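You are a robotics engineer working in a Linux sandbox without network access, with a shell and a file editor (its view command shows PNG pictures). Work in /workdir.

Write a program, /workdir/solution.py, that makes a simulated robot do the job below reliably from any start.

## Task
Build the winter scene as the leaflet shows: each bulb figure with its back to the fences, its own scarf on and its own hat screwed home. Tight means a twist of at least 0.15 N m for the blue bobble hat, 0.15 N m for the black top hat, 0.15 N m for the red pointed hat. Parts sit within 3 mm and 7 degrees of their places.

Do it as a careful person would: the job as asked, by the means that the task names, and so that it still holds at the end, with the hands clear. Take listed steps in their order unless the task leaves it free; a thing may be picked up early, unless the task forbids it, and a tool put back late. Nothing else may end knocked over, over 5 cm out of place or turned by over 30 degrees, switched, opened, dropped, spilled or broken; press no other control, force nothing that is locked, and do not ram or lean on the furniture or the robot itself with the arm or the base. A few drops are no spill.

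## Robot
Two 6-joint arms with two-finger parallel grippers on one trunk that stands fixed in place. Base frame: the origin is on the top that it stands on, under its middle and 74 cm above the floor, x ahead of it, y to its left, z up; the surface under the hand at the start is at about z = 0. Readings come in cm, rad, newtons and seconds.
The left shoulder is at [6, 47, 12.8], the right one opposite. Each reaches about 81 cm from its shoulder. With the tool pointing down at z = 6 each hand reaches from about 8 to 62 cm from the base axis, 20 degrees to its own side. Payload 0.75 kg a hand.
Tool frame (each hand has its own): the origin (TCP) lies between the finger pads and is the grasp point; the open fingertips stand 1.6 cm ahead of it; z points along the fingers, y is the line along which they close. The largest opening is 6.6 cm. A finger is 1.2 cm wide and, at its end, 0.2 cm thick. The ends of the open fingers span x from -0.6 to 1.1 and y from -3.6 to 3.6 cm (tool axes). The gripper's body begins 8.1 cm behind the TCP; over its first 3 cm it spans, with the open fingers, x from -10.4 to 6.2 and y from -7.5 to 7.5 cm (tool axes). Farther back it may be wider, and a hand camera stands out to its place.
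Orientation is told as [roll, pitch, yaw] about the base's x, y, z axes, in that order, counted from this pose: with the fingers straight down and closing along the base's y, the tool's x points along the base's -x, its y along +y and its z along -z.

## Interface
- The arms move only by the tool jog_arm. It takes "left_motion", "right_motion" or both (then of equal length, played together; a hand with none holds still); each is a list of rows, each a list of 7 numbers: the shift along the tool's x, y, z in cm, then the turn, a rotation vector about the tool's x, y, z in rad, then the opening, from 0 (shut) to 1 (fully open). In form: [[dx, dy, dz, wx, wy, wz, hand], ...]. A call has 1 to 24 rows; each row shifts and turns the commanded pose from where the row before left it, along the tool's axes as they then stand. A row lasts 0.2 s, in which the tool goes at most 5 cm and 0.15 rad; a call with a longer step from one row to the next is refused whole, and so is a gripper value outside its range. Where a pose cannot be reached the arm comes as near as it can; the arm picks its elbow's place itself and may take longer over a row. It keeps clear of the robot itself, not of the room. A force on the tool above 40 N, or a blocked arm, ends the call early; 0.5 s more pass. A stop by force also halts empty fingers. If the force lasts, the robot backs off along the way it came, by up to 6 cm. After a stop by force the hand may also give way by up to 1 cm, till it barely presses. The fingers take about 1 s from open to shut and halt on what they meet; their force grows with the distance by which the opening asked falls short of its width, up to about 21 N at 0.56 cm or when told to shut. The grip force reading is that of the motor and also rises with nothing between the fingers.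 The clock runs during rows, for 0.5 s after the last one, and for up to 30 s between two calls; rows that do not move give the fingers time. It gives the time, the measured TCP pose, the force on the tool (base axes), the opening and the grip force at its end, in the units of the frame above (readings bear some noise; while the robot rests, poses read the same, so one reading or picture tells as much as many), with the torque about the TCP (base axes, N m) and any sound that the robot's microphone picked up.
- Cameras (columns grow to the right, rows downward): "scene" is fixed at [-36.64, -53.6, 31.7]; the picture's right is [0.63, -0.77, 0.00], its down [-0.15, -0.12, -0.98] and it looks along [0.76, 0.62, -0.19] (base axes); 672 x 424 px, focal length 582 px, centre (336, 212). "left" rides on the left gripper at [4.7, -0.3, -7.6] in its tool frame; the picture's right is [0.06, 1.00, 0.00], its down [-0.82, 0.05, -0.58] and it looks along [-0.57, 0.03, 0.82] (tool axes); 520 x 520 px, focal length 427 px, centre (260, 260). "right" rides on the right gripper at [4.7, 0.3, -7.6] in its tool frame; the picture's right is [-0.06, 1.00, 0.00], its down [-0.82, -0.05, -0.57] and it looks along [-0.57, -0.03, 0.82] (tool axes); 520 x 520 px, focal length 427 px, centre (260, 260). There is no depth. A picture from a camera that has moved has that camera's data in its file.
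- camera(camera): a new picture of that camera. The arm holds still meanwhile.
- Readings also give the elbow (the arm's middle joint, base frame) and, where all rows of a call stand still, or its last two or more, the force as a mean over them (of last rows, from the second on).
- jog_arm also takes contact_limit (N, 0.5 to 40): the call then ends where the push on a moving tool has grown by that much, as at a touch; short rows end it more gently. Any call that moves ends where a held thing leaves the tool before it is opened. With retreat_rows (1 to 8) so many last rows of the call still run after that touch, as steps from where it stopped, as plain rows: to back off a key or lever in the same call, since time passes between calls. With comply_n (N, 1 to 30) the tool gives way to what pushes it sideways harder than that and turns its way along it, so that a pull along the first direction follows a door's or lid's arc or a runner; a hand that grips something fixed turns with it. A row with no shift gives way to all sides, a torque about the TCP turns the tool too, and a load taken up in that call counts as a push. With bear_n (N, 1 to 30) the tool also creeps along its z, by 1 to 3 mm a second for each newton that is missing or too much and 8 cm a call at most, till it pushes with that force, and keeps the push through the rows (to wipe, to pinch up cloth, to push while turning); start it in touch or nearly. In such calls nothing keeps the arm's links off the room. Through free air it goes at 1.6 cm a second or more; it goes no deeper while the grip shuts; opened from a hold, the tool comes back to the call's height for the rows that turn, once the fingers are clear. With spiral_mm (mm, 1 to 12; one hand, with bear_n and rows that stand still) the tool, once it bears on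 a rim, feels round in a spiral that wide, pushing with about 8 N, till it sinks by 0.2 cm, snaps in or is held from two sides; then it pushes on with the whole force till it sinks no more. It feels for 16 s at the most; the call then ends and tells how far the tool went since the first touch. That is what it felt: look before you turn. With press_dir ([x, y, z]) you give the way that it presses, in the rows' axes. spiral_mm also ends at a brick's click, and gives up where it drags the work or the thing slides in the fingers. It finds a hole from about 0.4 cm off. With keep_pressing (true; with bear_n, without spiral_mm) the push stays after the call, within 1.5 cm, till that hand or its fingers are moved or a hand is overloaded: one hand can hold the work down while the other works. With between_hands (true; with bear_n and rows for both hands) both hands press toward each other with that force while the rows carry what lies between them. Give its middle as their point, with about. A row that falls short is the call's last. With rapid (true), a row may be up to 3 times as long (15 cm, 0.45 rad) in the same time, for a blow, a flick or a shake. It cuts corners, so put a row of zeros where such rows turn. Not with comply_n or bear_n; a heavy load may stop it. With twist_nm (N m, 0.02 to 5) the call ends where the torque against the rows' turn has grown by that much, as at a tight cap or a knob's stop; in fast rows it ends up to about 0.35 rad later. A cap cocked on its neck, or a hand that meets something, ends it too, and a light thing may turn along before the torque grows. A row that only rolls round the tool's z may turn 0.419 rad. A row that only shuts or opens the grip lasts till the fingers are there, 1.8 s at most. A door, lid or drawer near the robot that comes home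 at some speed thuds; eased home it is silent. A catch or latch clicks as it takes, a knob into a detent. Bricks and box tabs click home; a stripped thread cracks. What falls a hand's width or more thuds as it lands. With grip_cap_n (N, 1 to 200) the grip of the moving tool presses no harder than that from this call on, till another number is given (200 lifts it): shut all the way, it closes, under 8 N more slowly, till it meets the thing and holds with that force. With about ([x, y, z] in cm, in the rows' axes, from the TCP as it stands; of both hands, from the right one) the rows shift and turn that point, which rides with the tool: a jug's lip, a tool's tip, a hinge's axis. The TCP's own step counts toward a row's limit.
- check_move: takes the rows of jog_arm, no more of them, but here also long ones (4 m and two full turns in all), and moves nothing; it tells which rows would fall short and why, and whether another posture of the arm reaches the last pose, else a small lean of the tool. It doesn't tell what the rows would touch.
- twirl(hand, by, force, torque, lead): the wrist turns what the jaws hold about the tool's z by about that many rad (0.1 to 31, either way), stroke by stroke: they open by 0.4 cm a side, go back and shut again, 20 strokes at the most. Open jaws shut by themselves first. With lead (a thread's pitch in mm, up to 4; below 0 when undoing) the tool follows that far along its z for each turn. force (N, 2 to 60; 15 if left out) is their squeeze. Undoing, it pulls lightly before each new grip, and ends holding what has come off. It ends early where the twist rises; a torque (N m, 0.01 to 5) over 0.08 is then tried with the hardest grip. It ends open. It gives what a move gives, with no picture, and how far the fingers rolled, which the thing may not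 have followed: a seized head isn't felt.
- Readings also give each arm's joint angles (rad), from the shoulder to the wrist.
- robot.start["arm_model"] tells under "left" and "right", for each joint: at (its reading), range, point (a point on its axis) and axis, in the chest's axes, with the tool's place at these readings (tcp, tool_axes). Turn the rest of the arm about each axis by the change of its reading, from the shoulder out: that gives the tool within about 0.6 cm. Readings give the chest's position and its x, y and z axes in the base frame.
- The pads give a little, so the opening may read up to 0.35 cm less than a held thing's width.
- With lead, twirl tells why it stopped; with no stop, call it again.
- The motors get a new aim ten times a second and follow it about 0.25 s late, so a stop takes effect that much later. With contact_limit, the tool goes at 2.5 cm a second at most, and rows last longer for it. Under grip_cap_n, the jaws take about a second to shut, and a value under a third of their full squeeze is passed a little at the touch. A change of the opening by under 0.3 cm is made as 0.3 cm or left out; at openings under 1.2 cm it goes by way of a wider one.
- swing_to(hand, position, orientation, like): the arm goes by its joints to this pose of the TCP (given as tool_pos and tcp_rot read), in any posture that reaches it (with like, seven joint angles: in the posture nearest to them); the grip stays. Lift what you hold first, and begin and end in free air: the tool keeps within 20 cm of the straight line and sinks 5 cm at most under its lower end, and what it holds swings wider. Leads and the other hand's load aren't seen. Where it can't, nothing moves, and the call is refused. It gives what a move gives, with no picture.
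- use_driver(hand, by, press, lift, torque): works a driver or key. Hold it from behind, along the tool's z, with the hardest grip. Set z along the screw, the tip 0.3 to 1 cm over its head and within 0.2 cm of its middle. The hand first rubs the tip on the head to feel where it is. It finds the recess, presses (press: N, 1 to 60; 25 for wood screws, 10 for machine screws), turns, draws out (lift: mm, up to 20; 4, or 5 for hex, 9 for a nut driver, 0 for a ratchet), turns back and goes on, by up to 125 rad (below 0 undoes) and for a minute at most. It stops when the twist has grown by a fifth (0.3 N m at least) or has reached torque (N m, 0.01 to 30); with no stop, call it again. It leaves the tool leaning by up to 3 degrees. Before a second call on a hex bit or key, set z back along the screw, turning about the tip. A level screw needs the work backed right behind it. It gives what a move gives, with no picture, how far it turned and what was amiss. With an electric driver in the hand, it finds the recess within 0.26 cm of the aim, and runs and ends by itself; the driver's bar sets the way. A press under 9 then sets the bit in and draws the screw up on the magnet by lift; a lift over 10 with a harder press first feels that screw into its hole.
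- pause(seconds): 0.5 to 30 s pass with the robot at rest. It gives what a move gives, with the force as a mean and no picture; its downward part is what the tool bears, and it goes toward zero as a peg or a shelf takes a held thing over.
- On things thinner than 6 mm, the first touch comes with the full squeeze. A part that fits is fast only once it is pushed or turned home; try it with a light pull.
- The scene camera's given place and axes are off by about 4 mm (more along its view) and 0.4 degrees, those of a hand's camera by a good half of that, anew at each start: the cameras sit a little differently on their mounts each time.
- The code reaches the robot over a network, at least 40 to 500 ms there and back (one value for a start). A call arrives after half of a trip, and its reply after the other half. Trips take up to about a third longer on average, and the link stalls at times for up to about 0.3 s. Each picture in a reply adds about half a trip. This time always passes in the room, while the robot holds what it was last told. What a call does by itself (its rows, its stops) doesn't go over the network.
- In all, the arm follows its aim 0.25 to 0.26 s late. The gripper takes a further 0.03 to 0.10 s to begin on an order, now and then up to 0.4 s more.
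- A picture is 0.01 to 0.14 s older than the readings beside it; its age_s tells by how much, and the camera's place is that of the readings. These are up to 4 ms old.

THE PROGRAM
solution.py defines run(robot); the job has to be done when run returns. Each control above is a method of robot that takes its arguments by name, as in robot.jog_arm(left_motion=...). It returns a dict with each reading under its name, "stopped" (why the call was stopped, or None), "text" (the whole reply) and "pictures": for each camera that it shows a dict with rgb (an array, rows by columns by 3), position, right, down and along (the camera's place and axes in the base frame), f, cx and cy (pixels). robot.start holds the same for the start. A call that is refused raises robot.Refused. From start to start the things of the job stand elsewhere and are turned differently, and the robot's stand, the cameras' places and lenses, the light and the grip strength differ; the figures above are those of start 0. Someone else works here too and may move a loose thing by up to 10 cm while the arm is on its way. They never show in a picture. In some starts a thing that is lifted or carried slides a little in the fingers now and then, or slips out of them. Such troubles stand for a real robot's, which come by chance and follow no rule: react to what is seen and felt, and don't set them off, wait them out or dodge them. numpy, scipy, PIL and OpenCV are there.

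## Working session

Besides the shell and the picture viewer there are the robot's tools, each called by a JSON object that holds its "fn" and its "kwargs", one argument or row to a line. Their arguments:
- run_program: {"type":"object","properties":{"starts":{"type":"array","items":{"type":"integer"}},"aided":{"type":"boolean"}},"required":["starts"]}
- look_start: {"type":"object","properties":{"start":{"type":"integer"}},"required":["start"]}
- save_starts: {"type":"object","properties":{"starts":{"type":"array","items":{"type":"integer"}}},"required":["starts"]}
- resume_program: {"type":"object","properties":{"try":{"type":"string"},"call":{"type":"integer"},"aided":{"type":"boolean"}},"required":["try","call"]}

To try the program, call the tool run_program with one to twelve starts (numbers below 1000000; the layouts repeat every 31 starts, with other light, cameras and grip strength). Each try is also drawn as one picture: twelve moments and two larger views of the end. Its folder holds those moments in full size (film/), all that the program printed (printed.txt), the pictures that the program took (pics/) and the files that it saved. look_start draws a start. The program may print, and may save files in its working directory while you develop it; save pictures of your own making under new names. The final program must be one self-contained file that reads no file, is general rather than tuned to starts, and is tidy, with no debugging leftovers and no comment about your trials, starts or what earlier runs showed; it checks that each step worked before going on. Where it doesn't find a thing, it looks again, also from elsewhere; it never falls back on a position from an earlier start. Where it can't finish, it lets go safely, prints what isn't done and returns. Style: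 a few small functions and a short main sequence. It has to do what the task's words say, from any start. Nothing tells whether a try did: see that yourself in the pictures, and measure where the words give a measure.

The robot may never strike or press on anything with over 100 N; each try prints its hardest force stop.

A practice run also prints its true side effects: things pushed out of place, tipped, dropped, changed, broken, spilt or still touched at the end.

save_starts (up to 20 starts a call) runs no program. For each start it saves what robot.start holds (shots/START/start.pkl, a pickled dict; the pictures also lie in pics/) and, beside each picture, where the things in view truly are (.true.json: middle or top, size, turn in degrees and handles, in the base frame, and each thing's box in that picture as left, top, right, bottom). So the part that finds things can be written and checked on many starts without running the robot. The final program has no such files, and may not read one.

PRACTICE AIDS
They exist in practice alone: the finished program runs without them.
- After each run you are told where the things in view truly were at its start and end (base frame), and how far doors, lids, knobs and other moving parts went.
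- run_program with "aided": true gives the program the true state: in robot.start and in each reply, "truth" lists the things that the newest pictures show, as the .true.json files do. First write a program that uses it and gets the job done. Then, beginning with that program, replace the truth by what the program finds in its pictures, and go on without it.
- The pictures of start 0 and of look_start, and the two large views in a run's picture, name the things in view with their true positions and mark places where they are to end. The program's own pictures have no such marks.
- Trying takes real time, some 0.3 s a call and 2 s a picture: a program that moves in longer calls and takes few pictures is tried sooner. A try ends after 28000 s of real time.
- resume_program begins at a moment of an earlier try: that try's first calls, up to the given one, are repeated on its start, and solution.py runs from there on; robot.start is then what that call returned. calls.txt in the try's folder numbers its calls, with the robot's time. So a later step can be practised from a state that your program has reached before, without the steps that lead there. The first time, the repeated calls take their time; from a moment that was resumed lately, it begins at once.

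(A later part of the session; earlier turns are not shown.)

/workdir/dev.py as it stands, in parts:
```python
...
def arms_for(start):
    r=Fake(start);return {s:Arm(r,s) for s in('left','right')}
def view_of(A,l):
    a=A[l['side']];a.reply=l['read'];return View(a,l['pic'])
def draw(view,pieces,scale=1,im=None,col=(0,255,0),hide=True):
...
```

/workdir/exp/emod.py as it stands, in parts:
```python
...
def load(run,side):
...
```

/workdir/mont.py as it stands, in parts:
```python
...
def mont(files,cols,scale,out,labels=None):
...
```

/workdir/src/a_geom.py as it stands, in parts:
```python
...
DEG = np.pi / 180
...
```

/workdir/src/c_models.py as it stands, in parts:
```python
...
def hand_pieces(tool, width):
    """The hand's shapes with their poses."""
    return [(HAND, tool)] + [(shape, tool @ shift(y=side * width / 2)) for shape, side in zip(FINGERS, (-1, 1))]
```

```bash
cd /workdir && ls && cat build.sh && wc -l src/* && cat src/a_geom.py src/b_shapes.py src/c_models.py
```

```text
build.sh
dev.py
exp
keep_grip
mont.py
pics
runs
shots
solution.py
src
start0
tab.py
tab2.py
v
#!/bin/bash
# usage: build.sh [dev files...]  -> solution.py
cd /workdir; cat src/[a-y]_*.py "$@" > solution.py; python3 -c "import ast;ast.parse(open('solution.py').read())"; wc -l solution.py
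  146 src/a_geom.py
  162 src/b_shapes.py
   16 src/c_models.py
  113 src/d_arm.py
  191 src/e_view.py
  628 total
"""Builds the winter scene: figures, scarves, hats, fences and trees, in the leaflet's order.

Lengths are in cm and angles in rad. A pose is a 4 x 4 matrix; a part's own z is its upright axis.
"""
import itertools
from dataclasses import dataclass, field

import cv2
import numpy as np
from scipy.optimize import least_squares
from scipy.spatial import ConvexHull
from scipy.spatial.transform import Rotation

DEG = np.pi / 180
UP = np.array([0.0, 0.0, 1.0])
FINGERS_DOWN = np.diag([-1.0, 1.0, -1.0])


class Trouble(Exception):
    """A step did not work; the caller looks again and retries, or gives up safely."""


# ---------------------------------------------------------------- geometry

def rot_x(a):
    c, s = np.cos(a), np.sin(a)
    return np.array([[1.0, 0, 0], [0, c, -s], [0, s, c]])


def rot_y(a):
    c, s = np.cos(a), np.sin(a)
    return np.array([[c, 0, s], [0, 1.0, 0], [-s, 0, c]])


def rot_z(a):
    c, s = np.cos(a), np.sin(a)
    return np.array([[c, -s, 0], [s, c, 0], [0, 0, 1.0]])


def rot(vector):
    return cv2.Rodrigues(np.array(vector, float))[0]


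def rot_vector(R):
    return Rotation.from_matrix(R).as_rotvec()


def pose(R=np.eye(3), p=(0, 0, 0)):
    T = np.eye(4)
    T[:3, :3], T[:3, 3] = R, p
    return T


def shift(x=0.0, y=0.0, z=0.0):
    return pose(p=(x, y, z))


def inv(T):
    return pose(T[:3, :3].T, -T[:3, :3].T @ T[:3, 3])


def carry(T, points):
    """Points given in the frame T, told in the frame that T is given in."""
    return np.asarray(points) @ T[:3, :3].T + T[:3, 3]


def nudged(T, step):
    """T after a small turn (step[:3]) and shift (step[3:]) in its own axes."""
    return T @ pose(rot(step[:3]), step[3:])


def step_between(A, B):
    D = inv(A) @ B
    return np.r_[rot_vector(D[:3, :3]), D[:3, 3]]


def unit(v):
    return v / np.maximum(np.linalg.norm(v, axis=-1, keepdims=True), 1e-9)


def length(v):
    return np.linalg.norm(v, axis=-1)


def wrap(angle, period=2 * np.pi):
    return (angle + period / 2) % period - period / 2


def heading(T):
    return np.arctan2(T[1, 0], T[0, 0])


def lean(T):
    return np.arccos(np.clip(T[2, 2], -1, 1))


def grid(*axes):
    return np.stack(np.meshgrid(*axes, indexing="ij"), -1).reshape(-1, len(axes))


def hand_axes(yaw, pitch=0.0, roll=0.0):
    """Tool axes; with a negative pitch the fingers point out along the yaw."""
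    return rot_z(yaw) @ rot_y(pitch) @ rot_x(roll) @ FINGERS_DOWN


class Chain:
    """Kinematics of one arm: waist, shoulder, elbow and a wrist whose three axes meet."""

    def __init__(self, model, chest):
        points, at = np.array(model["point"]), model["at"]
        upper = points[3] - points[1]
        self.sign = model["axis"][0][2]
        self.shoulder = points[1] + chest
        self.upper, self.fore = length(upper), length(points[5] - points[3])
        self.hand = length(model["tcp"] - points[5])
        self.crook = np.arctan2(length(upper[:2]), upper[2]) * np.sign(upper[0]) - at[1]
        self.low, self.high = np.delete(model["range"], 2, axis=0).T

    def links(self, q):
        """Elbow, wrist and tool pose."""
        waist = rot_z(self.sign * q[0])
        elbow = self.shoulder + waist @ rot_y(q[1] + self.crook)[:, 2] * self.upper
        fore = waist @ rot_y(q[1] + q[2])
        wrist = elbow + fore[:, 2] * self.fore
        R = fore @ rot_z(self.sign * q[3]) @ rot_y(q[4]) @ rot_z(self.sign * q[5])
        return elbow, wrist, pose(R, wrist + R[:, 2] * self.hand)

    def tool(self, q):
        return self.links(q)[2]

    def solve(self, T):
        """Joint angles for a tool pose, with the elbow up and the wrist bent downward."""
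        w = T[:3, 3] - T[:3, 2] * self.hand - self.shoulder
        cos = (w @ w - self.upper ** 2 - self.fore ** 2) / (2 * self.upper * self.fore)
        bend = np.arccos(np.clip(cos, -1, 1))
        tip = np.arctan2(np.hypot(w[0], w[1]), w[2])
        tip -= np.arctan2(self.fore * np.sin(bend), self.upper + self.fore * np.cos(bend))
        waist = np.arctan2(w[1], w[0])
        M = (rot_z(waist) @ rot_y(tip + bend)).T @ T[:3, :3]
        return np.array([self.sign * waist, tip - self.crook, bend + self.crook,
                         self.sign * np.arctan2(M[1, 2], M[0, 2]), np.arccos(np.clip(M[2, 2], -1, 1)),
                         self.sign * np.arctan2(M[2, 1], -M[2, 0])])

    def slack(self, q):
        """How far the joints are from their ends, a straight elbow and a straight wrist."""
        return min((q - self.low).min(), (self.high - q).min(), q[2] - self.crook - 0.2, q[4] - 0.2)


# ---------------------------------------------------------------- shapes

PAINTS = ("bright", "table", "plaque", "wood", "brown", "stick", "white", "black", "metal", "skin",
          "leaf", "green", "red", "blue", "purple", "yellow")
PAINT = {name: k for k, name in enumerate(PAINTS)}


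def thinned(points, spacing):
    """Indices of points that lie about a spacing apart."""
    cells = np.floor(points / spacing + 0.37).astype(int) @ [1, 1009, 1009 ** 2]
    return np.unique(cells, return_index=True)[1]


class Lathe:
    """A turned solid. Its profile runs counterclockwise as (radius, z, paint of the stretch that follows)."""
    CELL = 0.04

    def __init__(self, profile, x=0.0):
        self.origin = np.array([x, 0.0, 0.0])
        corners = np.array([p[:2] for p in profile], float)
        rows = []
        for a, b, (*_, paint) in zip(corners, corners[1:], profile):
            normal = unit(np.array([b[1] - a[1], a[0] - b[0]]))
            for t in np.linspace(0, 1, 2 + int(length(b - a) / 0.25)):
                rows.append([*(a + (b - a) * t), *normal, PAINT[paint]])
        r, z, nr, nz, paint = np.array(rows).T[..., None]
        turn = np.linspace(0, 2 * np.pi, 49)
        self.points = np.stack([r * np.cos(turn), r * np.sin(turn), z + 0 * turn], -1) + self.origin
        self.normals = np.stack([nr * np.cos(turn), nr * np.sin(turn), nz + 0 * turn], -1)
        self.paints = (paint + 0 * turn).astype(int)
        self.low = np.array([-corners[:, 0].max(), corners[:, 1].min()]) - 2
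        mask = np.zeros(((corners.max(0) + 2 - self.low) / self.CELL).astype(int)[::-1], np.uint8)
        cv2.fillPoly(mask, [np.round((corners * [s, 1] - self.low) / self.CELL).astype(int) for s in (1, -1)], 1)
        outside, inside = (cv2.distanceTransform(m, cv2.DIST_L2, 0) for m in (1 - mask, mask))
        self.field = (outside - inside) * self.CELL

    def skin(self):
        return self.points.reshape(-1, 3), self.normals.reshape(-1, 3), self.paints.ravel()

    def distance(self, points):
        p = points - self.origin
        cell = (np.stack([np.hypot(p[..., 0], p[..., 1]), p[..., 2]], -1) - self.low) / self.CELL
        held = np.clip(cell, 0, np.array(self.field.shape[::-1]) - 1)
        k = np.round(held).astype(int)
        return self.field[k[..., 1], k[..., 0]] + 0.7 * length(cell - held) * self.CELL

    def outline(self, eye):
        facing = ((eye - self.points) * self.normals).sum(-1)
        found = []
        for a, b in ((np.s_[:-1], np.s_[1:]), (np.s_[:, :-1], np.s_[:, 1:])):
            turns = facing[a] * facing[b] < 0
            t = (facing[a][turns] / (facing[a][turns] - facing[b][turns]))[:, None]
            mix = [v[a][turns] * (1 - t) + v[b][turns] * t for v in (self.points, self.normals)]
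            found.append((mix[0], unit(mix[1]), np.where(facing[a] > 0, self.paints[a], self.paints[b])[turns]))
        return [np.concatenate(column) for column in zip(*found)]


class Block:
    """A convex solid with flat faces."""

    def __init__(self, corners, paint="black"):
        self.hull = hull = ConvexHull(corners)
        self.paint, self.planes = PAINT[paint], np.unique(hull.equations.round(6), axis=0)
        points, sides = [], []
        for face, (triangle, neighbours) in enumerate(zip(hull.simplices, hull.neighbors)):
            for k, other in enumerate(neighbours):
                pair = hull.equations[[face, other], :3]
                if other > face and pair[0] @ pair[1] < 0.999:
                    a, b = hull.points[np.delete(triangle, k)]
                    count = 1 + int(length(b - a) / 0.3)
                    points += [a + (b - a) * (i + 0.5) / count for i in range(count)]
                    sides += [pair] * count
        self.edges, self.sides = np.array(points), np.array(sides)

    def skin(self):
        points, normals = [], []
        for triangle, plane in zip(self.hull.points[self.hull.simplices], self.hull.equations):
            count = 2 + int(length(triangle - triangle[[1, 2, 0]]).max() / 0.5)
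            mix = grid(*[np.linspace(0, 1, count)] * 2)
            mix = mix[mix.sum(1) < 1.001]
            points.append(triangle[0] + mix @ (triangle[1:] - triangle[0]))
            normals.append(np.tile(plane[:3], (len(mix), 1)))
        points = np.concatenate(points)
        return points, np.concatenate(normals), np.full(len(points), self.paint)

    def distance(self, points):
        return (points @ self.planes[:, :3].T + self.planes[:, 3]).max(-1)

    def outline(self, eye):
        facing = ((eye - self.edges)[:, None] * self.sides).sum(-1)
        turns = facing.prod(1) < 0
        normals = (np.abs(facing[turns, ::-1, None]) * self.sides[turns]).sum(1)
        return self.edges[turns], unit(normals), np.full(turns.sum(), self.paint)


def box(x, y, z, paint="black"):
    """A block from its spans; a single number is a span of that much to either side."""
    return Block(grid(*[(-s, s) if np.isscalar(s) else s for s in (x, y, z)]), paint)


class Shape:
    """A rigid thing made of lathes and blocks."""

    def __init__(self, *solids, spacing=0.5):
        self.solids, self.spacing = solids, spacing
        points, normals, paints = map(np.concatenate, zip(*(s.skin() for s in solids)))
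        bare = np.flatnonzero(self.distance(points + 0.1 * normals) > 0)
        keep = bare[thinned(points[bare] + 0.4 * normals[bare] * spacing, spacing)]
        self.points, self.normals, self.paints = points[keep], normals[keep], paints[keep]
        self.middle = (points.min(0) + points.max(0)) / 2
        self.radius = length(points - self.middle).max()

    def distance(self, points):
        """About how far the points are from the surface, negative inside."""
        return np.min([s.distance(points) for s in self.solids], 0)

    def outline(self, eye):
        """Points on the outline as seen from the eye, normals across the line of sight, and paints."""
        points, normals, paints = map(np.concatenate, zip(*(s.outline(eye) for s in self.solids)))
        keep = thinned(points + 0.1 * normals, self.spacing / 2)
        return points[keep], normals[keep], paints[keep]


class PlaqueShape(Shape):
    """The plaque; its outline is the rim of its top face and of its pockets and holes."""
    TOP = 1.8
    POCKETS = ((-9, -2.8), (0, -2.8), (9, -2.8))
    FENCE_HOLES = ((-7.7, 5), (-1.7, 5), (1.7, 5), (7.7, 5))
    TREE_HOLES = ((-12.5, 4), (12.5, 4))

    def __init__(self):
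        super().__init__(box(15, 7, (0, self.TOP), "plaque"), spacing=2)
        rims = [self.square((0, 0), (14.98, 6.98), 0.8, 1)] + [self.square(c, (1.44, 1.44), 0.45, -1) for c in self.POCKETS]
        around = np.array([rot_z(a)[:2, 0] for a in np.arange(10) * np.pi / 5])
        for holes, radius in ((self.FENCE_HOLES, 0.275), (self.TREE_HOLES, 0.405)):
            rims += [(c + radius * around, -around) for c in holes]
        points, outward = map(np.concatenate, zip(*rims))
        self.rim = np.c_[points, np.full(len(points), self.TOP)]
        self.outward = np.c_[outward, np.zeros(len(points))]
        self.outer = np.arange(len(points)) < len(rims[0][0])

    @staticmethod
    def square(centre, half, step, sign):
        points, normals = [], []
        for axis, side in itertools.product((0, 1), (-1, 1)):
            normal, along, span = side * np.eye(2)[axis], np.eye(2)[1 - axis], half[1 - axis] - 0.3
            for s in np.linspace(-span, span, int(2 * span / step)):
                points.append(centre + normal * half[axis] + along * s)
                normals.append(sign * normal)
        return np.array(points), np.array(normals)

    def outline(self, eye):
        rays = eye - self.rim
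        crisp = ~self.outer | ((rays * self.outward).sum(1) < 0)
        normals = unit(np.cross(rays, np.cross(self.outward, UP)))
        normals *= np.sign((normals * self.outward).sum(1, keepdims=True))
        return self.rim[crisp], normals[crisp], np.full(crisp.sum(), PAINT["bright"])


PLAQUE = PlaqueShape()


def finger(side):
    tip = grid((-0.65, 0.65), (0, 0.25), (1.6,))
    root = grid((-2.9, 2.9), (0.25, 2.2), (-6.0, -8.1))
    return Block(np.r_[tip, root] * [1, side, 1])


FINGERS = [Shape(finger(side), spacing=0.6) for side in (-1, 1)]
HAND = Shape(box(3, 7.5, (-11.3, -8.1)), box((3, 6.2), 1.5, (-10.5, -6.3)), box((-10.4, -3), 3, (-14, -8.1)),
             box(2.8, 3.2, (-22, -11)), spacing=1.0)


def hand_pieces(tool, width):
    """The hand's shapes with their poses."""
    return [(HAND, tool)] + [(shape, tool @ shift(y=side * width / 2)) for shape, side in zip(FINGERS, (-1, 1))]
```

```bash
cd /workdir && cat src/d_arm.py src/e_view.py dev.py mont.py
```

```text
# ---------------------------------------------------------------- arm

OPENING = 6.6
FRICTION_LAG = np.array([0.3, 0.55, 0.6, 0.25, 0.25, 0.45]) * DEG


class Arm:
    """One arm. Outside this class joint angles and poses are true ones, that is, calibrated."""

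    def __init__(self, robot, side):
        self.robot, self.side, self.reply = robot, side, robot.start
        self.chain = Chain(robot.start["arm_model"][side], np.array(robot.start["chest position"]))
        self.mount = inv(self.read_pose()) @ camera_pose(robot.start["pictures"][side])
        self.offsets, self.mount_error = np.zeros(6), np.zeros(6)
        self.lag = np.array([-FRICTION_LAG, FRICTION_LAG])
        self.aim, self.opening = self.read_pose(), min(self.width, OPENING)
        self.load = self.grip = None

    def read(self, name):
        return np.array(self.reply[f"{self.side}_{name}"])

    def read_pose(self):
        return pose(Rotation.from_euler("xyz", self.read("tcp_rot")).as_matrix() @ FINGERS_DOWN,
                    self.read("tool_pos"))

    @property
    def width(self):
        return float(self.read("grip_width"))

    @property
    def q(self):
        return self.chain.solve(self.read_pose()) + self.offsets

    @property
    def tool(self):
        return self.chain.tool(self.q)

    @property
    def lens(self):
        """The camera's pose in the tool frame."""
        return nudged(self.mount, self.mount_error)

    def reach(self, T):
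        """Joint angles for a tool pose, or None where the arm does not get there with ease."""
        q = self.chain.solve(T)
        return q if self.chain.slack(q - self.offsets) > 0.04 else None

    def jog(self, steps, **options):
        """Plays steps of the aim (turn, shift); returns whether they all ran as asked."""
        for first in range(0, len(steps), 24):
            part = steps[first:first + 24]
            rows = [[*map(float, s[3:]), *map(float, s[:3]), self.opening / OPENING] for s in part]
            self.reply = self.robot.jog_arm(**{f"{self.side}_motion": rows}, **options)
            for step in part:
                self.aim = nudged(self.aim, step)
            if self.reply["stopped"] or "out of reach" in self.reply["text"]:
                self.forget_aim()
                return False
        return True

    def forget_aim(self):
        self.aim = self.read_pose()
        self.lag = np.array([-FRICTION_LAG, FRICTION_LAG])

    def steps_through(self, aims, pace):
        """Row steps that take the aim through these joint angles, none longer than the pace."""
        steps, here = [], self.aim
        start = self.chain.solve(here)
        for end in aims:
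            for count in itertools.count(1):
                poses = [here] + [self.chain.tool(start + (end - start) * (k + 1) / count) for k in range(count)]
                leg = np.array([step_between(a, b) for a, b in zip(poses, poses[1:])])
                if length(leg[:, :3]).max() < 0.145 and length(leg[:, 3:]).max() < pace:
                    break
            steps += list(leg)
            start, here = end, poses[-1]
        return steps

    def follow(self, path, pace=3.5, **options):
        """Follows a path of joint angles, each joint's aim leading by what its friction takes."""
        before, aims = self.q, []
        lead = np.clip(self.chain.solve(self.aim) + self.offsets - before, *self.lag)
        for q in path:
            moving = np.abs(q - before) > 0.04 * DEG
            lead = np.where(moving, np.where(q > before, self.lag[1], self.lag[0]), lead)
            aims.append(q - self.offsets + lead)
            before = np.where(moving, q, before)
        return self.jog(self.steps_through(aims, pace), **options)

    def settle(self, T, within=0.06, point=(0, 0, 0)):
        """Brings a point of the tool to where the pose T has it, learning the friction as it goes."""
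        goal = self.chain.solve(T)
        for _ in range(10):
            before = self.q
            miss = step_between(self.tool @ shift(*point), T @ shift(*point))
            if length(miss[3:]) < within and length(miss[:3]) < within / 8:
                return
            if not self.follow([goal]):
                raise Trouble(f"the {self.side} arm was stopped")
            for j in np.flatnonzero(np.abs(goal - before) > 0.04 * DEG):
                self.lag[int(goal[j] > before[j]), j] += 0.7 * (goal - self.q)[j]
            middle = self.lag.mean(0)
            self.lag = middle + np.outer([-1, 1], np.clip(self.lag[1] - middle, 0.3 * FRICTION_LAG, 2 * FRICTION_LAG))

    def set_opening(self, width, **options):
        self.opening = float(np.clip(width, 0, OPENING))
        self.jog([np.zeros(6)], **options)

    def picture(self):
        shot = self.robot.camera(camera=self.side)["pictures"][self.side]
        return View(self, shot)


# ---------------------------------------------------------------- pictures

def camera_pose(shot):
    axes = np.array([shot["right"], shot["down"], shot["along"]], float).T
    return pose(Rotation.from_matrix(axes).as_matrix(), shot["position"])


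def sample(image, pixels, outside=np.nan):
    """The image's values at pixel positions of any shape."""
    flat = np.clip(pixels.reshape(-1, 2), -9, 9999).astype(np.float32)
    padded = np.pad(flat, ((0, -len(flat) % 1024 or 1024), (0, 0))).reshape(-1, 1024, 2)
    values = cv2.remap(image, padded, None, cv2.INTER_LINEAR, borderValue=(outside,) * 4)
    return values.reshape((-1,) + image.shape[2:])[:len(flat)].reshape(pixels.shape[:-1] + image.shape[2:])


def hidden(eye, points, pieces, margin=0.0):
    """Which of the points lie behind one of the (shape, pose) pieces."""
    covered = np.zeros(len(points), bool)
    rays, far = unit(eye - points), length(eye - points)
    for shape, T in pieces:
        to_middle = carry(T, shape.middle) - points
        along = (to_middle * rays).sum(1)
        near = (length(to_middle - along[:, None] * rays) < shape.radius + margin) & (along > -shape.radius) & ~covered
        start, way = carry(inv(T), points[near]), rays[near] @ T[:3, :3]
        t = np.maximum(along[near] - shape.radius, 0.4)
        blocked = np.zeros(len(t), bool)
        for _ in range(14 if near.any() else 0):
            gap = shape.distance(start + way * t[:, None]) - margin
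            blocked |= (gap < 0.02) & (t < far[near])
            t += np.maximum(gap, 0.25)
        covered[near] = blocked
    return covered


class View:
    """A hand camera's picture, with the calibrated pose that it was taken from."""

    def __init__(self, arm, shot):
        self.arm, self.width, self.rgb = arm, arm.width, shot["rgb"]
        self.f, self.centre = shot["f"], np.array([shot["cx"], shot["cy"]]) - 0.5
        self.q_read = arm.chain.solve(camera_pose(shot) @ inv(arm.mount))
        self.image = cv2.GaussianBlur(self.rgb.astype(np.float32), (0, 0), 0.7)
        self.paints = {PAINT["bright"]: 4 * np.log(self.image.mean(2) + 20)}
        self.place()
        self.free = self.beside_fingers()

    def place(self):
        self.tool = self.arm.chain.tool(self.q_read + self.arm.offsets)
        self.pose = self.tool @ self.arm.lens

    @property
    def eye(self):
        return self.pose[:3, 3]

    def pixels(self, points):
        c = (points - self.eye) @ self.pose[:3, :3]
        return self.f * c[..., :2] / np.maximum(c[..., 2:], 0.5) + self.centre

    def beside_fingers(self):
        """A mask that is 1 where the picture shows the room and not this hand's fingers."""
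        near = np.zeros(self.rgb.shape[:2], np.uint8)
        for shape, T in hand_pieces(self.tool, self.width)[1:]:
            cv2.fillConvexPoly(near, cv2.convexHull(self.pixels(carry(T, shape.points)).astype(np.int32)), 1)
        dark = cv2.dilate(near, np.ones((31, 31))) & (self.image.max(2) < 0.6 * np.percentile(self.image, 75))
        return 1 - cv2.dilate(dark | cv2.erode(near, np.ones((31, 31))), np.ones((7, 7))).astype(np.float32)

    def paint(self, index):
        return self.paints[index]

    def find_edges(self, points, normals, paints, reach):
        """Looks for each outline point's edge within a reach of pixels.

        Returns how far outward it lies (pixels), the pixels to a cm there, and whether it was looked for and found.
        """
        across = (normals @ self.pose[:3, :3])[:, :2]
        scale = self.f / np.maximum((points - self.eye) @ self.pose[:3, 2], 0.5) / np.maximum(length(across), 0.2)
        s = np.arange(-reach - 2.5, reach + 2.6, 0.5)
        line = self.pixels(points)[:, None] + unit(across)[:, None] * s[:, None]
        colour, free = np.nan_to_num(sample(self.image, line)), sample(self.free, line, 0) > 0.99
        like = np.zeros(line.shape[:2])
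        for index in np.unique(paints):
            like[paints == index] = sample(self.paint(index), line[paints == index], 0)
        contrast = length(colour[:, 2:-6] - colour[:, 6:-2]) * (free[:, :-8] & free[:, 8:])
        score = contrast * np.clip(0.2 + like[:, :-8] - like[:, 8:], 0, 1) * np.exp(-0.5 * (s[4:-4] / reach) ** 2)
        peak = (contrast[:, 1:-1] >= contrast[:, :-2]) & (contrast[:, 1:-1] >= contrast[:, 2:])
        k, i = np.argmax(score[:, 1:-1] * peak, 1) + 1, np.arange(len(points))
        a, b, c = (contrast[i, k + d] for d in (-1, 0, 1))
        offset = s[4:-4][k] + 0.25 * np.clip((a - c) / np.minimum(a - 2 * b + c, -1e-6), -1, 1)
        looked = free[:, len(s) // 2 - 4] & free[:, len(s) // 2 + 4]
        return offset, scale, looked, looked & peak[i, k - 1] & (b > 10) & (score[i, k] > 1.5)


@dataclass
class Fit:
    pose: np.ndarray
    information: np.ndarray
    count: int
    support: float

    def good(self, count=30, support=0.55):
        return self.count >= count and self.support >= support


def doubt(turn, move, tilt=None, height=None):
    """Information matrix of a pose's step for these standard deviations."""
    tilt, height = tilt or turn, height or move
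    return np.diag(np.array([tilt, tilt, turn, move, move, height], float) ** -2)


def fit_outline(shape, guess, views, prior, others=(), reaches=(8, 6, 4, 3, 2, 2), start=None):
    """The pose near the guess at which the shape's outline lies on the pictures' edges."""
    T = guess if start is None else start
    for reach in reaches:
        rows, offsets, looked_for = [], [], 0
        for view in views:
            points, normals, paints = shape.outline(carry(inv(T), view.eye))
            world, outward = carry(T, points), normals @ T[:3, :3].T
            own = [] if shape is PLAQUE else [(shape, T)]
            shown = ~(hidden(view.eye, world + 0.12 * outward, own) | hidden(view.eye, world, others, 0.1))
            offset, scale, looked, found = view.find_edges(world[shown], outward[shown], paints[shown], reach)
            rows.append((np.c_[np.cross(points, normals), normals][shown] * scale[:, None])[found])
            offsets.append(offset[found])
            looked_for += looked.sum()
        J, offsets = np.concatenate(rows), np.concatenate(offsets)
        step, back = np.zeros(6), step_between(T, guess)
        for soft in np.array([1.0, 0.5, 0.3, 0.25]) * reach:
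            weight = 1 / (1 + ((offsets - J @ step) / soft) ** 2) ** 2 / (0.3 + 0.2 * reach) ** 2
            information = J.T @ (J * weight[:, None])
            step = np.linalg.solve(information + prior, J.T @ (weight * offsets) + prior @ back)
        T = nudged(T, step)
    count = int((np.abs(offsets - J @ step) < 1.2).sum())
    return Fit(T, information, count, count / max(looked_for, 1))


# ---------------------------------------------------------------- plaque and calibration

def search_plaque(view, near=None, spread=40.0):
    """The plaque's rough pose, from matching its rims against the picture as seen from above."""
    cell, centre = 0.3, np.array([32.0, 5.0]) if near is None else near[:2, 3]
    ticks = np.arange(-spread - 17, spread + 17, cell)
    floor = np.c_[grid(ticks, ticks) + centre, np.full(len(ticks) ** 2, PLAQUE.TOP)]
    light = np.where(view.free > 0, cv2.GaussianBlur(view.paint(PAINT["bright"]), (0, 0), 1.2), np.nan)
    top = sample(light.astype(np.float32), view.pixels(floor)).reshape(len(ticks), -1)
    slope = np.nan_to_num(np.stack(np.gradient(top), -1))
    slope = cv2.GaussianBlur(slope / (length(slope)[..., None] + 0.12), (0, 0), 0.8).astype(np.float32)
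    turns = np.arange(0, 360, 3) * DEG if near is None else heading(near) + np.arange(-12, 13, 2) * DEG
    best = (-np.inf,)
    for turn, scale in itertools.product(turns, (0.95, 1.0, 1.05)):
        template = np.zeros((119, 119, 2), np.float32)
        cells = np.round(scale * PLAQUE.rim @ rot_z(turn).T / cell).astype(int) + 59
        np.add.at(template, (cells[:, 0], cells[:, 1]), -(PLAQUE.outward @ rot_z(turn).T)[:, :2])
        _, score, _, (j, i) = cv2.minMaxLoc(cv2.matchTemplate(slope, template, cv2.TM_CCORR))
        best = max(best, (score, turn, scale, i + 59, j + 59))
    _, turn, scale, i, j = best
    middle = view.eye + (np.array([*(centre + ticks[[i, j]]), PLAQUE.TOP]) - view.eye) / scale
    return pose(rot_z(turn), middle - PLAQUE.TOP * UP)


def sight_plaque(view, near=None, others=()):
    """The plaque as this picture alone has it, looked for ever more widely; None if it is not seen."""
    loose = doubt(0.1, 2.0)
    for spread in (40,) if near is None else (0, 5, 40):
        guess = search_plaque(view, near if spread < 40 else None, spread) if spread else near
        fit = fit_outline(PLAQUE, guess, [view], loose, others, (9, 7, 5, 4, 3, 2, 2))
        if fit.good(60, 0.75):
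            return fit
    return None


def calibrate(arms, sightings, plaque):
    """Fits the arms' joint offsets and camera mounts to (view, plaque in camera axes, information)."""
    noise = np.linalg.inv(doubt(0.06 * DEG, 0.04))
    weights = [np.linalg.cholesky(np.linalg.inv(np.linalg.inv(info + doubt(0.1, 2.0)) * 2 + noise)).T
               for *_, info in sightings]
    spread = np.tile(np.r_[np.array([1.2, 0.6, 0.7, 3, 2.5, 4, 0.25, 0.25, 0.25]) * DEG, 0.25, 0.25, 0.25], len(arms))

    def misses(x):
        for arm, values in zip(arms, x[3:].reshape(-1, 12)):
            arm.offsets, arm.mount_error = values[:6], values[6:]
        T = pose(rot_z(x[2]), (x[0], x[1], 0))
        for view, *_ in sightings:
            view.place()
        return np.concatenate([W @ step_between(view.pose @ seen, T) for (view, seen, _), W in zip(sightings, weights)]
                              + [x[3:] / spread])

    start = np.concatenate([plaque[:2, 3], [heading(plaque)]] + [np.r_[a.offsets, a.mount_error] for a in arms])
    x = least_squares(misses, start, x_scale=np.r_[1, 1, 0.03, spread], loss="soft_l1", f_scale=2, max_nfev=25).x
    each = length(misses(x)[:6 * len(sightings)].reshape(-1, 6))
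    return pose(rot_z(x[2]), (x[0], x[1], 0)), each
import glob,pickle,sys,time,json,os
import numpy as np
src=''.join(open(f).read() for f in sorted(glob.glob('/workdir/src/[a-y]_*.py')))
open('/tmp/_sol.py','w').write(src)
exec(compile(src,'/tmp/_sol.py','exec'))
from mont import mont
np.set_printoptions(precision=2,suppress=True,linewidth=170)
class Fake:
    def __init__(s,start): s.start=start
def arms_for(start):
    r=Fake(start);return {s:Arm(r,s) for s in('left','right')}
def view_of(A,l):
    a=A[l['side']];a.reply=l['read'];return View(a,l['pic'])
def draw(view,pieces,scale=1,im=None,col=(0,255,0),hide=True):
    if im is None: im=cv2.resize(view.rgb[:,:,::-1],None,fx=scale,fy=scale,interpolation=cv2.INTER_CUBIC)
    for shape,T in pieces:
        P,N,_=shape.outline(carry(inv(T),view.eye));W=carry(T,P)
        ok=~hidden(view.eye,W+.12*N@T[:3,:3].T,[(shape,T)]) if hide and shape is not PLAQUE else np.ones(len(W),bool)
        ok&=(W-view.eye)@view.pose[:3,2]>.5
        for u in ((view.pixels(W[ok])+.5)*scale).astype(int):
            if 0<=u[0]<im.shape[1] and 0<=u[1]<im.shape[0]: im[u[1]:u[1]+1+(scale>1),u[0]:u[0]+1+(scale>1)]=col
    return im
def calib_log(A,log,verbose=True):
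    S=[];pl=None
    for l in log:
        v=view_of(A,l);t=time.time();f=sight_plaque(v,pl)
        if f is None:
            if verbose:print('miss')
            continue
        S.append((v,inv(v.pose)@f.pose,f.information));t1=time.time()
        pl,each=calibrate(list(A.values()),S,f.pose if pl is None else pl)
        if verbose:print(l['side'],f.count,round(f.support,2),pl[:2,3],round(heading(pl)/DEG,2),each.max().round(1),round(t1-t,1),round(time.time()-t1,1))
    if verbose:
        for a in A.values():print(a.offsets/DEG,a.mount_error[:3]/DEG,a.mount_error[3:])
    return pl
import sys,cv2,numpy as np
def mont(files,cols,scale,out,labels=None):
    ims=[]
    for i,f in enumerate(files):
        im=cv2.imread(f) if isinstance(f,str) else f.copy()
        im=cv2.resize(im,None,fx=scale,fy=scale,interpolation=cv2.INTER_AREA if scale<1 else cv2.INTER_CUBIC)
        if labels: cv2.putText(im,str(labels[i]),(5,18),0,0.6,(0,0,255),2)
        ims.append(im)
    h=max(i.shape[0] for i in ims);w=max(i.shape[1] for i in ims)
    rows=(len(ims)+cols-1)//cols
    M=np.zeros((rows*h,cols*w,3),np.uint8)
    for k,im in enumerate(ims):
        M[k//cols*h:k//cols*h+im.shape[0],k%cols*w:k%cols*w+im.shape[1]]=im
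    cv2.imwrite(out,M)
if __name__=='__main__':
    out,cols,scale=sys.argv[1],int(sys.argv[2]),float(sys.argv[3])
    fs=sys.argv[4:]
    mont(fs,cols,scale,out,[f.split('/')[-1][:-4] for f in fs])
```

```bash
cd /workdir && ls exp runs keep_grip v; cat exp/t_close.py; cat exp/o1.py; ls start0/pics; cat tab.py
```

```text
exp:
base0.py
base1.py
emod.py
o1.py
pfit.py
rect.py
t_close.py
t_fr.py

keep_grip:
cal.pkl
calls.txt
film
film.png
log.pkl
out.txt
pics
printed.txt
solution.py
start.pkl

runs:
002_start1
004_start0
005_start0
005_start13
005_start6
006_start6
007_start13
008_start13
009_start13
010_start13

v:
a.png
b.png

import pickle,sys
def run(robot):
    sys.stdout=open('out.txt','w');np.set_printoptions(precision=2,suppress=True,linewidth=170)
    L,R=Arm(robot,'left'),Arm(robot,'right');log=[]
    def go(a,p,Rm):
        q=a.reach(pose(Rm,p))
        if q is None: print('no',p);return False
        ok=a.follow([q])
        if not ok: print('short',p,a.reply['text'][-200:])
        return True
    def pic(a,tag):
        r=robot.camera(camera=a.side)
        log.append(dict(tag=tag,side=a.side,pic=r['pictures'][a.side],truth=r['truth'],read={k:v for k,v in a.reply.items() if k not in('truth','text','pictures')}))
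    def view(a,t,dist,Rm,tag,row=200):
        d=unit(np.array([-.57,0,.82])+np.array([-.82,0,-.57])*(row-260)/427)
        if go(a,np.array(t)-Rm@(d*dist+[4.7,0,-7.6]),Rm):pic(a,tag)
    go(L,[26,38,28],hand_axes(0));go(R,[26,-38,28],hand_axes(0))
    pl=[t for t in robot.start['truth'] if 'plaque' in t['name']][0]['centre']
    rng=np.random.default_rng(0)
    for a,y in((L,38),(R,-38)):
        s=np.sign(y)
        for yaw,pitch,dx,dy in((0,20,0,0),(-60,-10,0,0),(-90,20,-3,0),(-130,10,0,0),(-30,30,3,0),(60,25,0,3),(-90,-20,0,0),(140,10,0,3)):
            view(a,np.array(pl)+[dx,dy*s,0],30,hand_axes(s*yaw*DEG,pitch*DEG),'cal')
        if a is L:
          def raw(aims,**k): a.jog(a.steps_through(aims,4.5),**k)
          def rq(): return a.chain.solve(a.read_pose())
          T=pose(hand_axes(-.5),[30,6,14]);a.follow([a.reach(T)]);q0=a.reach(T)
          B=FRICTION_LAG
          for name,amps in(('d1',[2,-1.8,1.6,-1.4,1.2,-1,.8,-.6,.4,-.2]),('d2',np.repeat([1.6,-1.45,1.3,-1.15,1,-.85,.7,-.5],2)),('d3',[(-1)**k*(3-k/8) for k in range(22)]),('d4',[(-1)**k*(1.8-k/16) for k in range(22)])):
            E=[];Q=[]
            for k in range(8):
                raw([q0+rng.uniform(-3,3,6)*DEG]);raw([q0]+[q0+B*x for x in amps]+[q0])
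                E.append(step_between(a.chain.tool(q0),a.read_pose())[3:]);Q.append((rq()-q0)/DEG)
            print(name,'mean',np.mean(E,0),'sd',np.std(E,0),'q',np.mean(Q,0),np.std(Q,0),'F',a.read('force'))
          # one-sided approaches
          for name,far,n in(('big',3,1),('big slow',3,6),('small',1.6,1),('small slow',1.6,6)):
            for sg in(1,-1):
              E=[];Q=[]
              for k in range(5):
                raw([q0-sg*far*DEG*rng.uniform(1,1.3,6)]*2+[q0-sg*far*DEG*(1-(i+1)/n) for i in range(n)])
                E.append(step_between(a.chain.tool(q0),a.read_pose())[3:]);Q.append((rq()-q0)/DEG)
              print(name,sg,'sd',np.std(E,0),'q',np.mean(Q,0),np.std(Q,0))
          for k in range(6):
            a.reply=robot.pause(seconds=1);print('pause',(rq()-q0)/DEG)
          for k in range(14):
            raw([q0-(k+1)*.1*DEG]);print('ramp',(rq()-q0)/DEG)
        go(a,[26,y,28],hand_axes(0))
    # gripper close-ups
    go(R,[30,-8,16],hand_axes(0))
    for yaw in(0,45,90,135,180,-90):
        go(R,[30,-8,16],hand_axes(yaw*DEG))
        for w in(6.6,1.0):
            if w<6 and yaw not in(0,90):continue
            R.set_opening(w)
            view(L,[30,-8,24],32,hand_axes(-80*DEG,-45*DEG),'grip',row=230);log[-1]['other']={k:v for k,v in R.reply.items() if k not in('truth','text','pictures')}
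        R.set_opening(6.6)
    go(L,[26,38,28],hand_axes(0))
    go(R,[30,-8,22],hand_axes(0))
    for w in(6.6,5,3.5,2,1,0):
        R.set_opening(w);pic(R,'fingers')
    pickle.dump(log,open('log.pkl','wb'));pickle.dump({k:v for k,v in robot.start.items()},open('start.pkl','wb'));sys.stdout.flush()
from dev import *
log=pickle.load(open('keep_grip/log.pkl','rb'));A=arms_for(pickle.load(open('keep_grip/start.pkl','rb')))
calib_log(A,[l for l in log if l['tag']=='cal'])
pickle.dump({s:(a.offsets,a.mount_error) for s,a in A.items()},open('keep_grip/cal.pkl','wb'))
000_left.json
000_left.png
000_right.json
000_right.png
000_scene.json
000_scene.png
import json,sys,pickle,glob
for s in map(int,sys.argv[1:]):
    th={}
    for c in ('scene','left','right'):
        for t in json.load(open(f'shots/{s}/pics/000_{c}.true.json'))['things']:
            th[(t['name'],tuple(t['centre']))]=t
    d=pickle.load(open(f'shots/{s}/start.pkl','rb'))
    p=d['pictures']['scene']
    print('==',s,'cam',p['position'],p['f'],p['rgb'].shape,'L',d['left_tool_pos'],'R',d['right_tool_pos'],d['pictures']['left']['f'],d['chest position'])
    for k in sorted(th):
        t=th[k]; print('   ',t['name'][:14].ljust(14),t['centre'],t['yaw'],t['tilt'], t['size'], [k for k in t if k not in('name','centre','size','yaw','tilt','foot_top_z','box')] or '')
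```

View /workdir/start0/pics/000_scene.png

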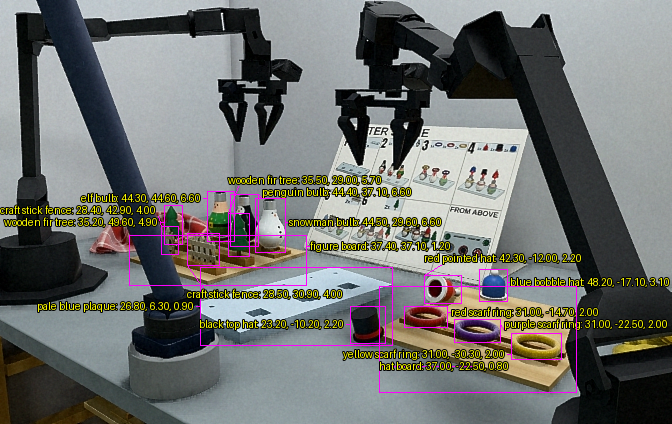

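```bash
cd /workdir && cat > exp/o2.py <<'E'
from dev import *
log=pickle.load(open('keep_grip/log.pkl','rb'));A=arms_for(pickle.load(open('keep_grip/start.pkl','rb')))
A['left'].offsets=np.array([0.35,0.16,-0.28,-1.38,0.3,0.12])*DEG
A['right'].offsets=np.array([0.28,-0.58,0.79,1.08,-2.21,5.88])*DEG
cal=pickle.load(open('keep_grip/cal.pkl','rb'))
for s in A: A[s].offsets,A[s].mount_error=cal[s]
ims=[]
for l in log:
    if l['tag']!='grip':continue
    v=view_of(A,l);R=A['right'];R.reply=l['other']
    im=cv2.resize(np.clip((v.rgb[:,:,::-1]/255.)**.55*255,0,255).astype(np.uint8),None,fx=1,fy=1)
    ims.append(draw(v,hand_pieces(R.tool,R.width),1,im)[::-1,::-1])
mont(ims,4,.9,'v/a.png')
E
python3 exp/o2.py
```

```text
(no output)
```

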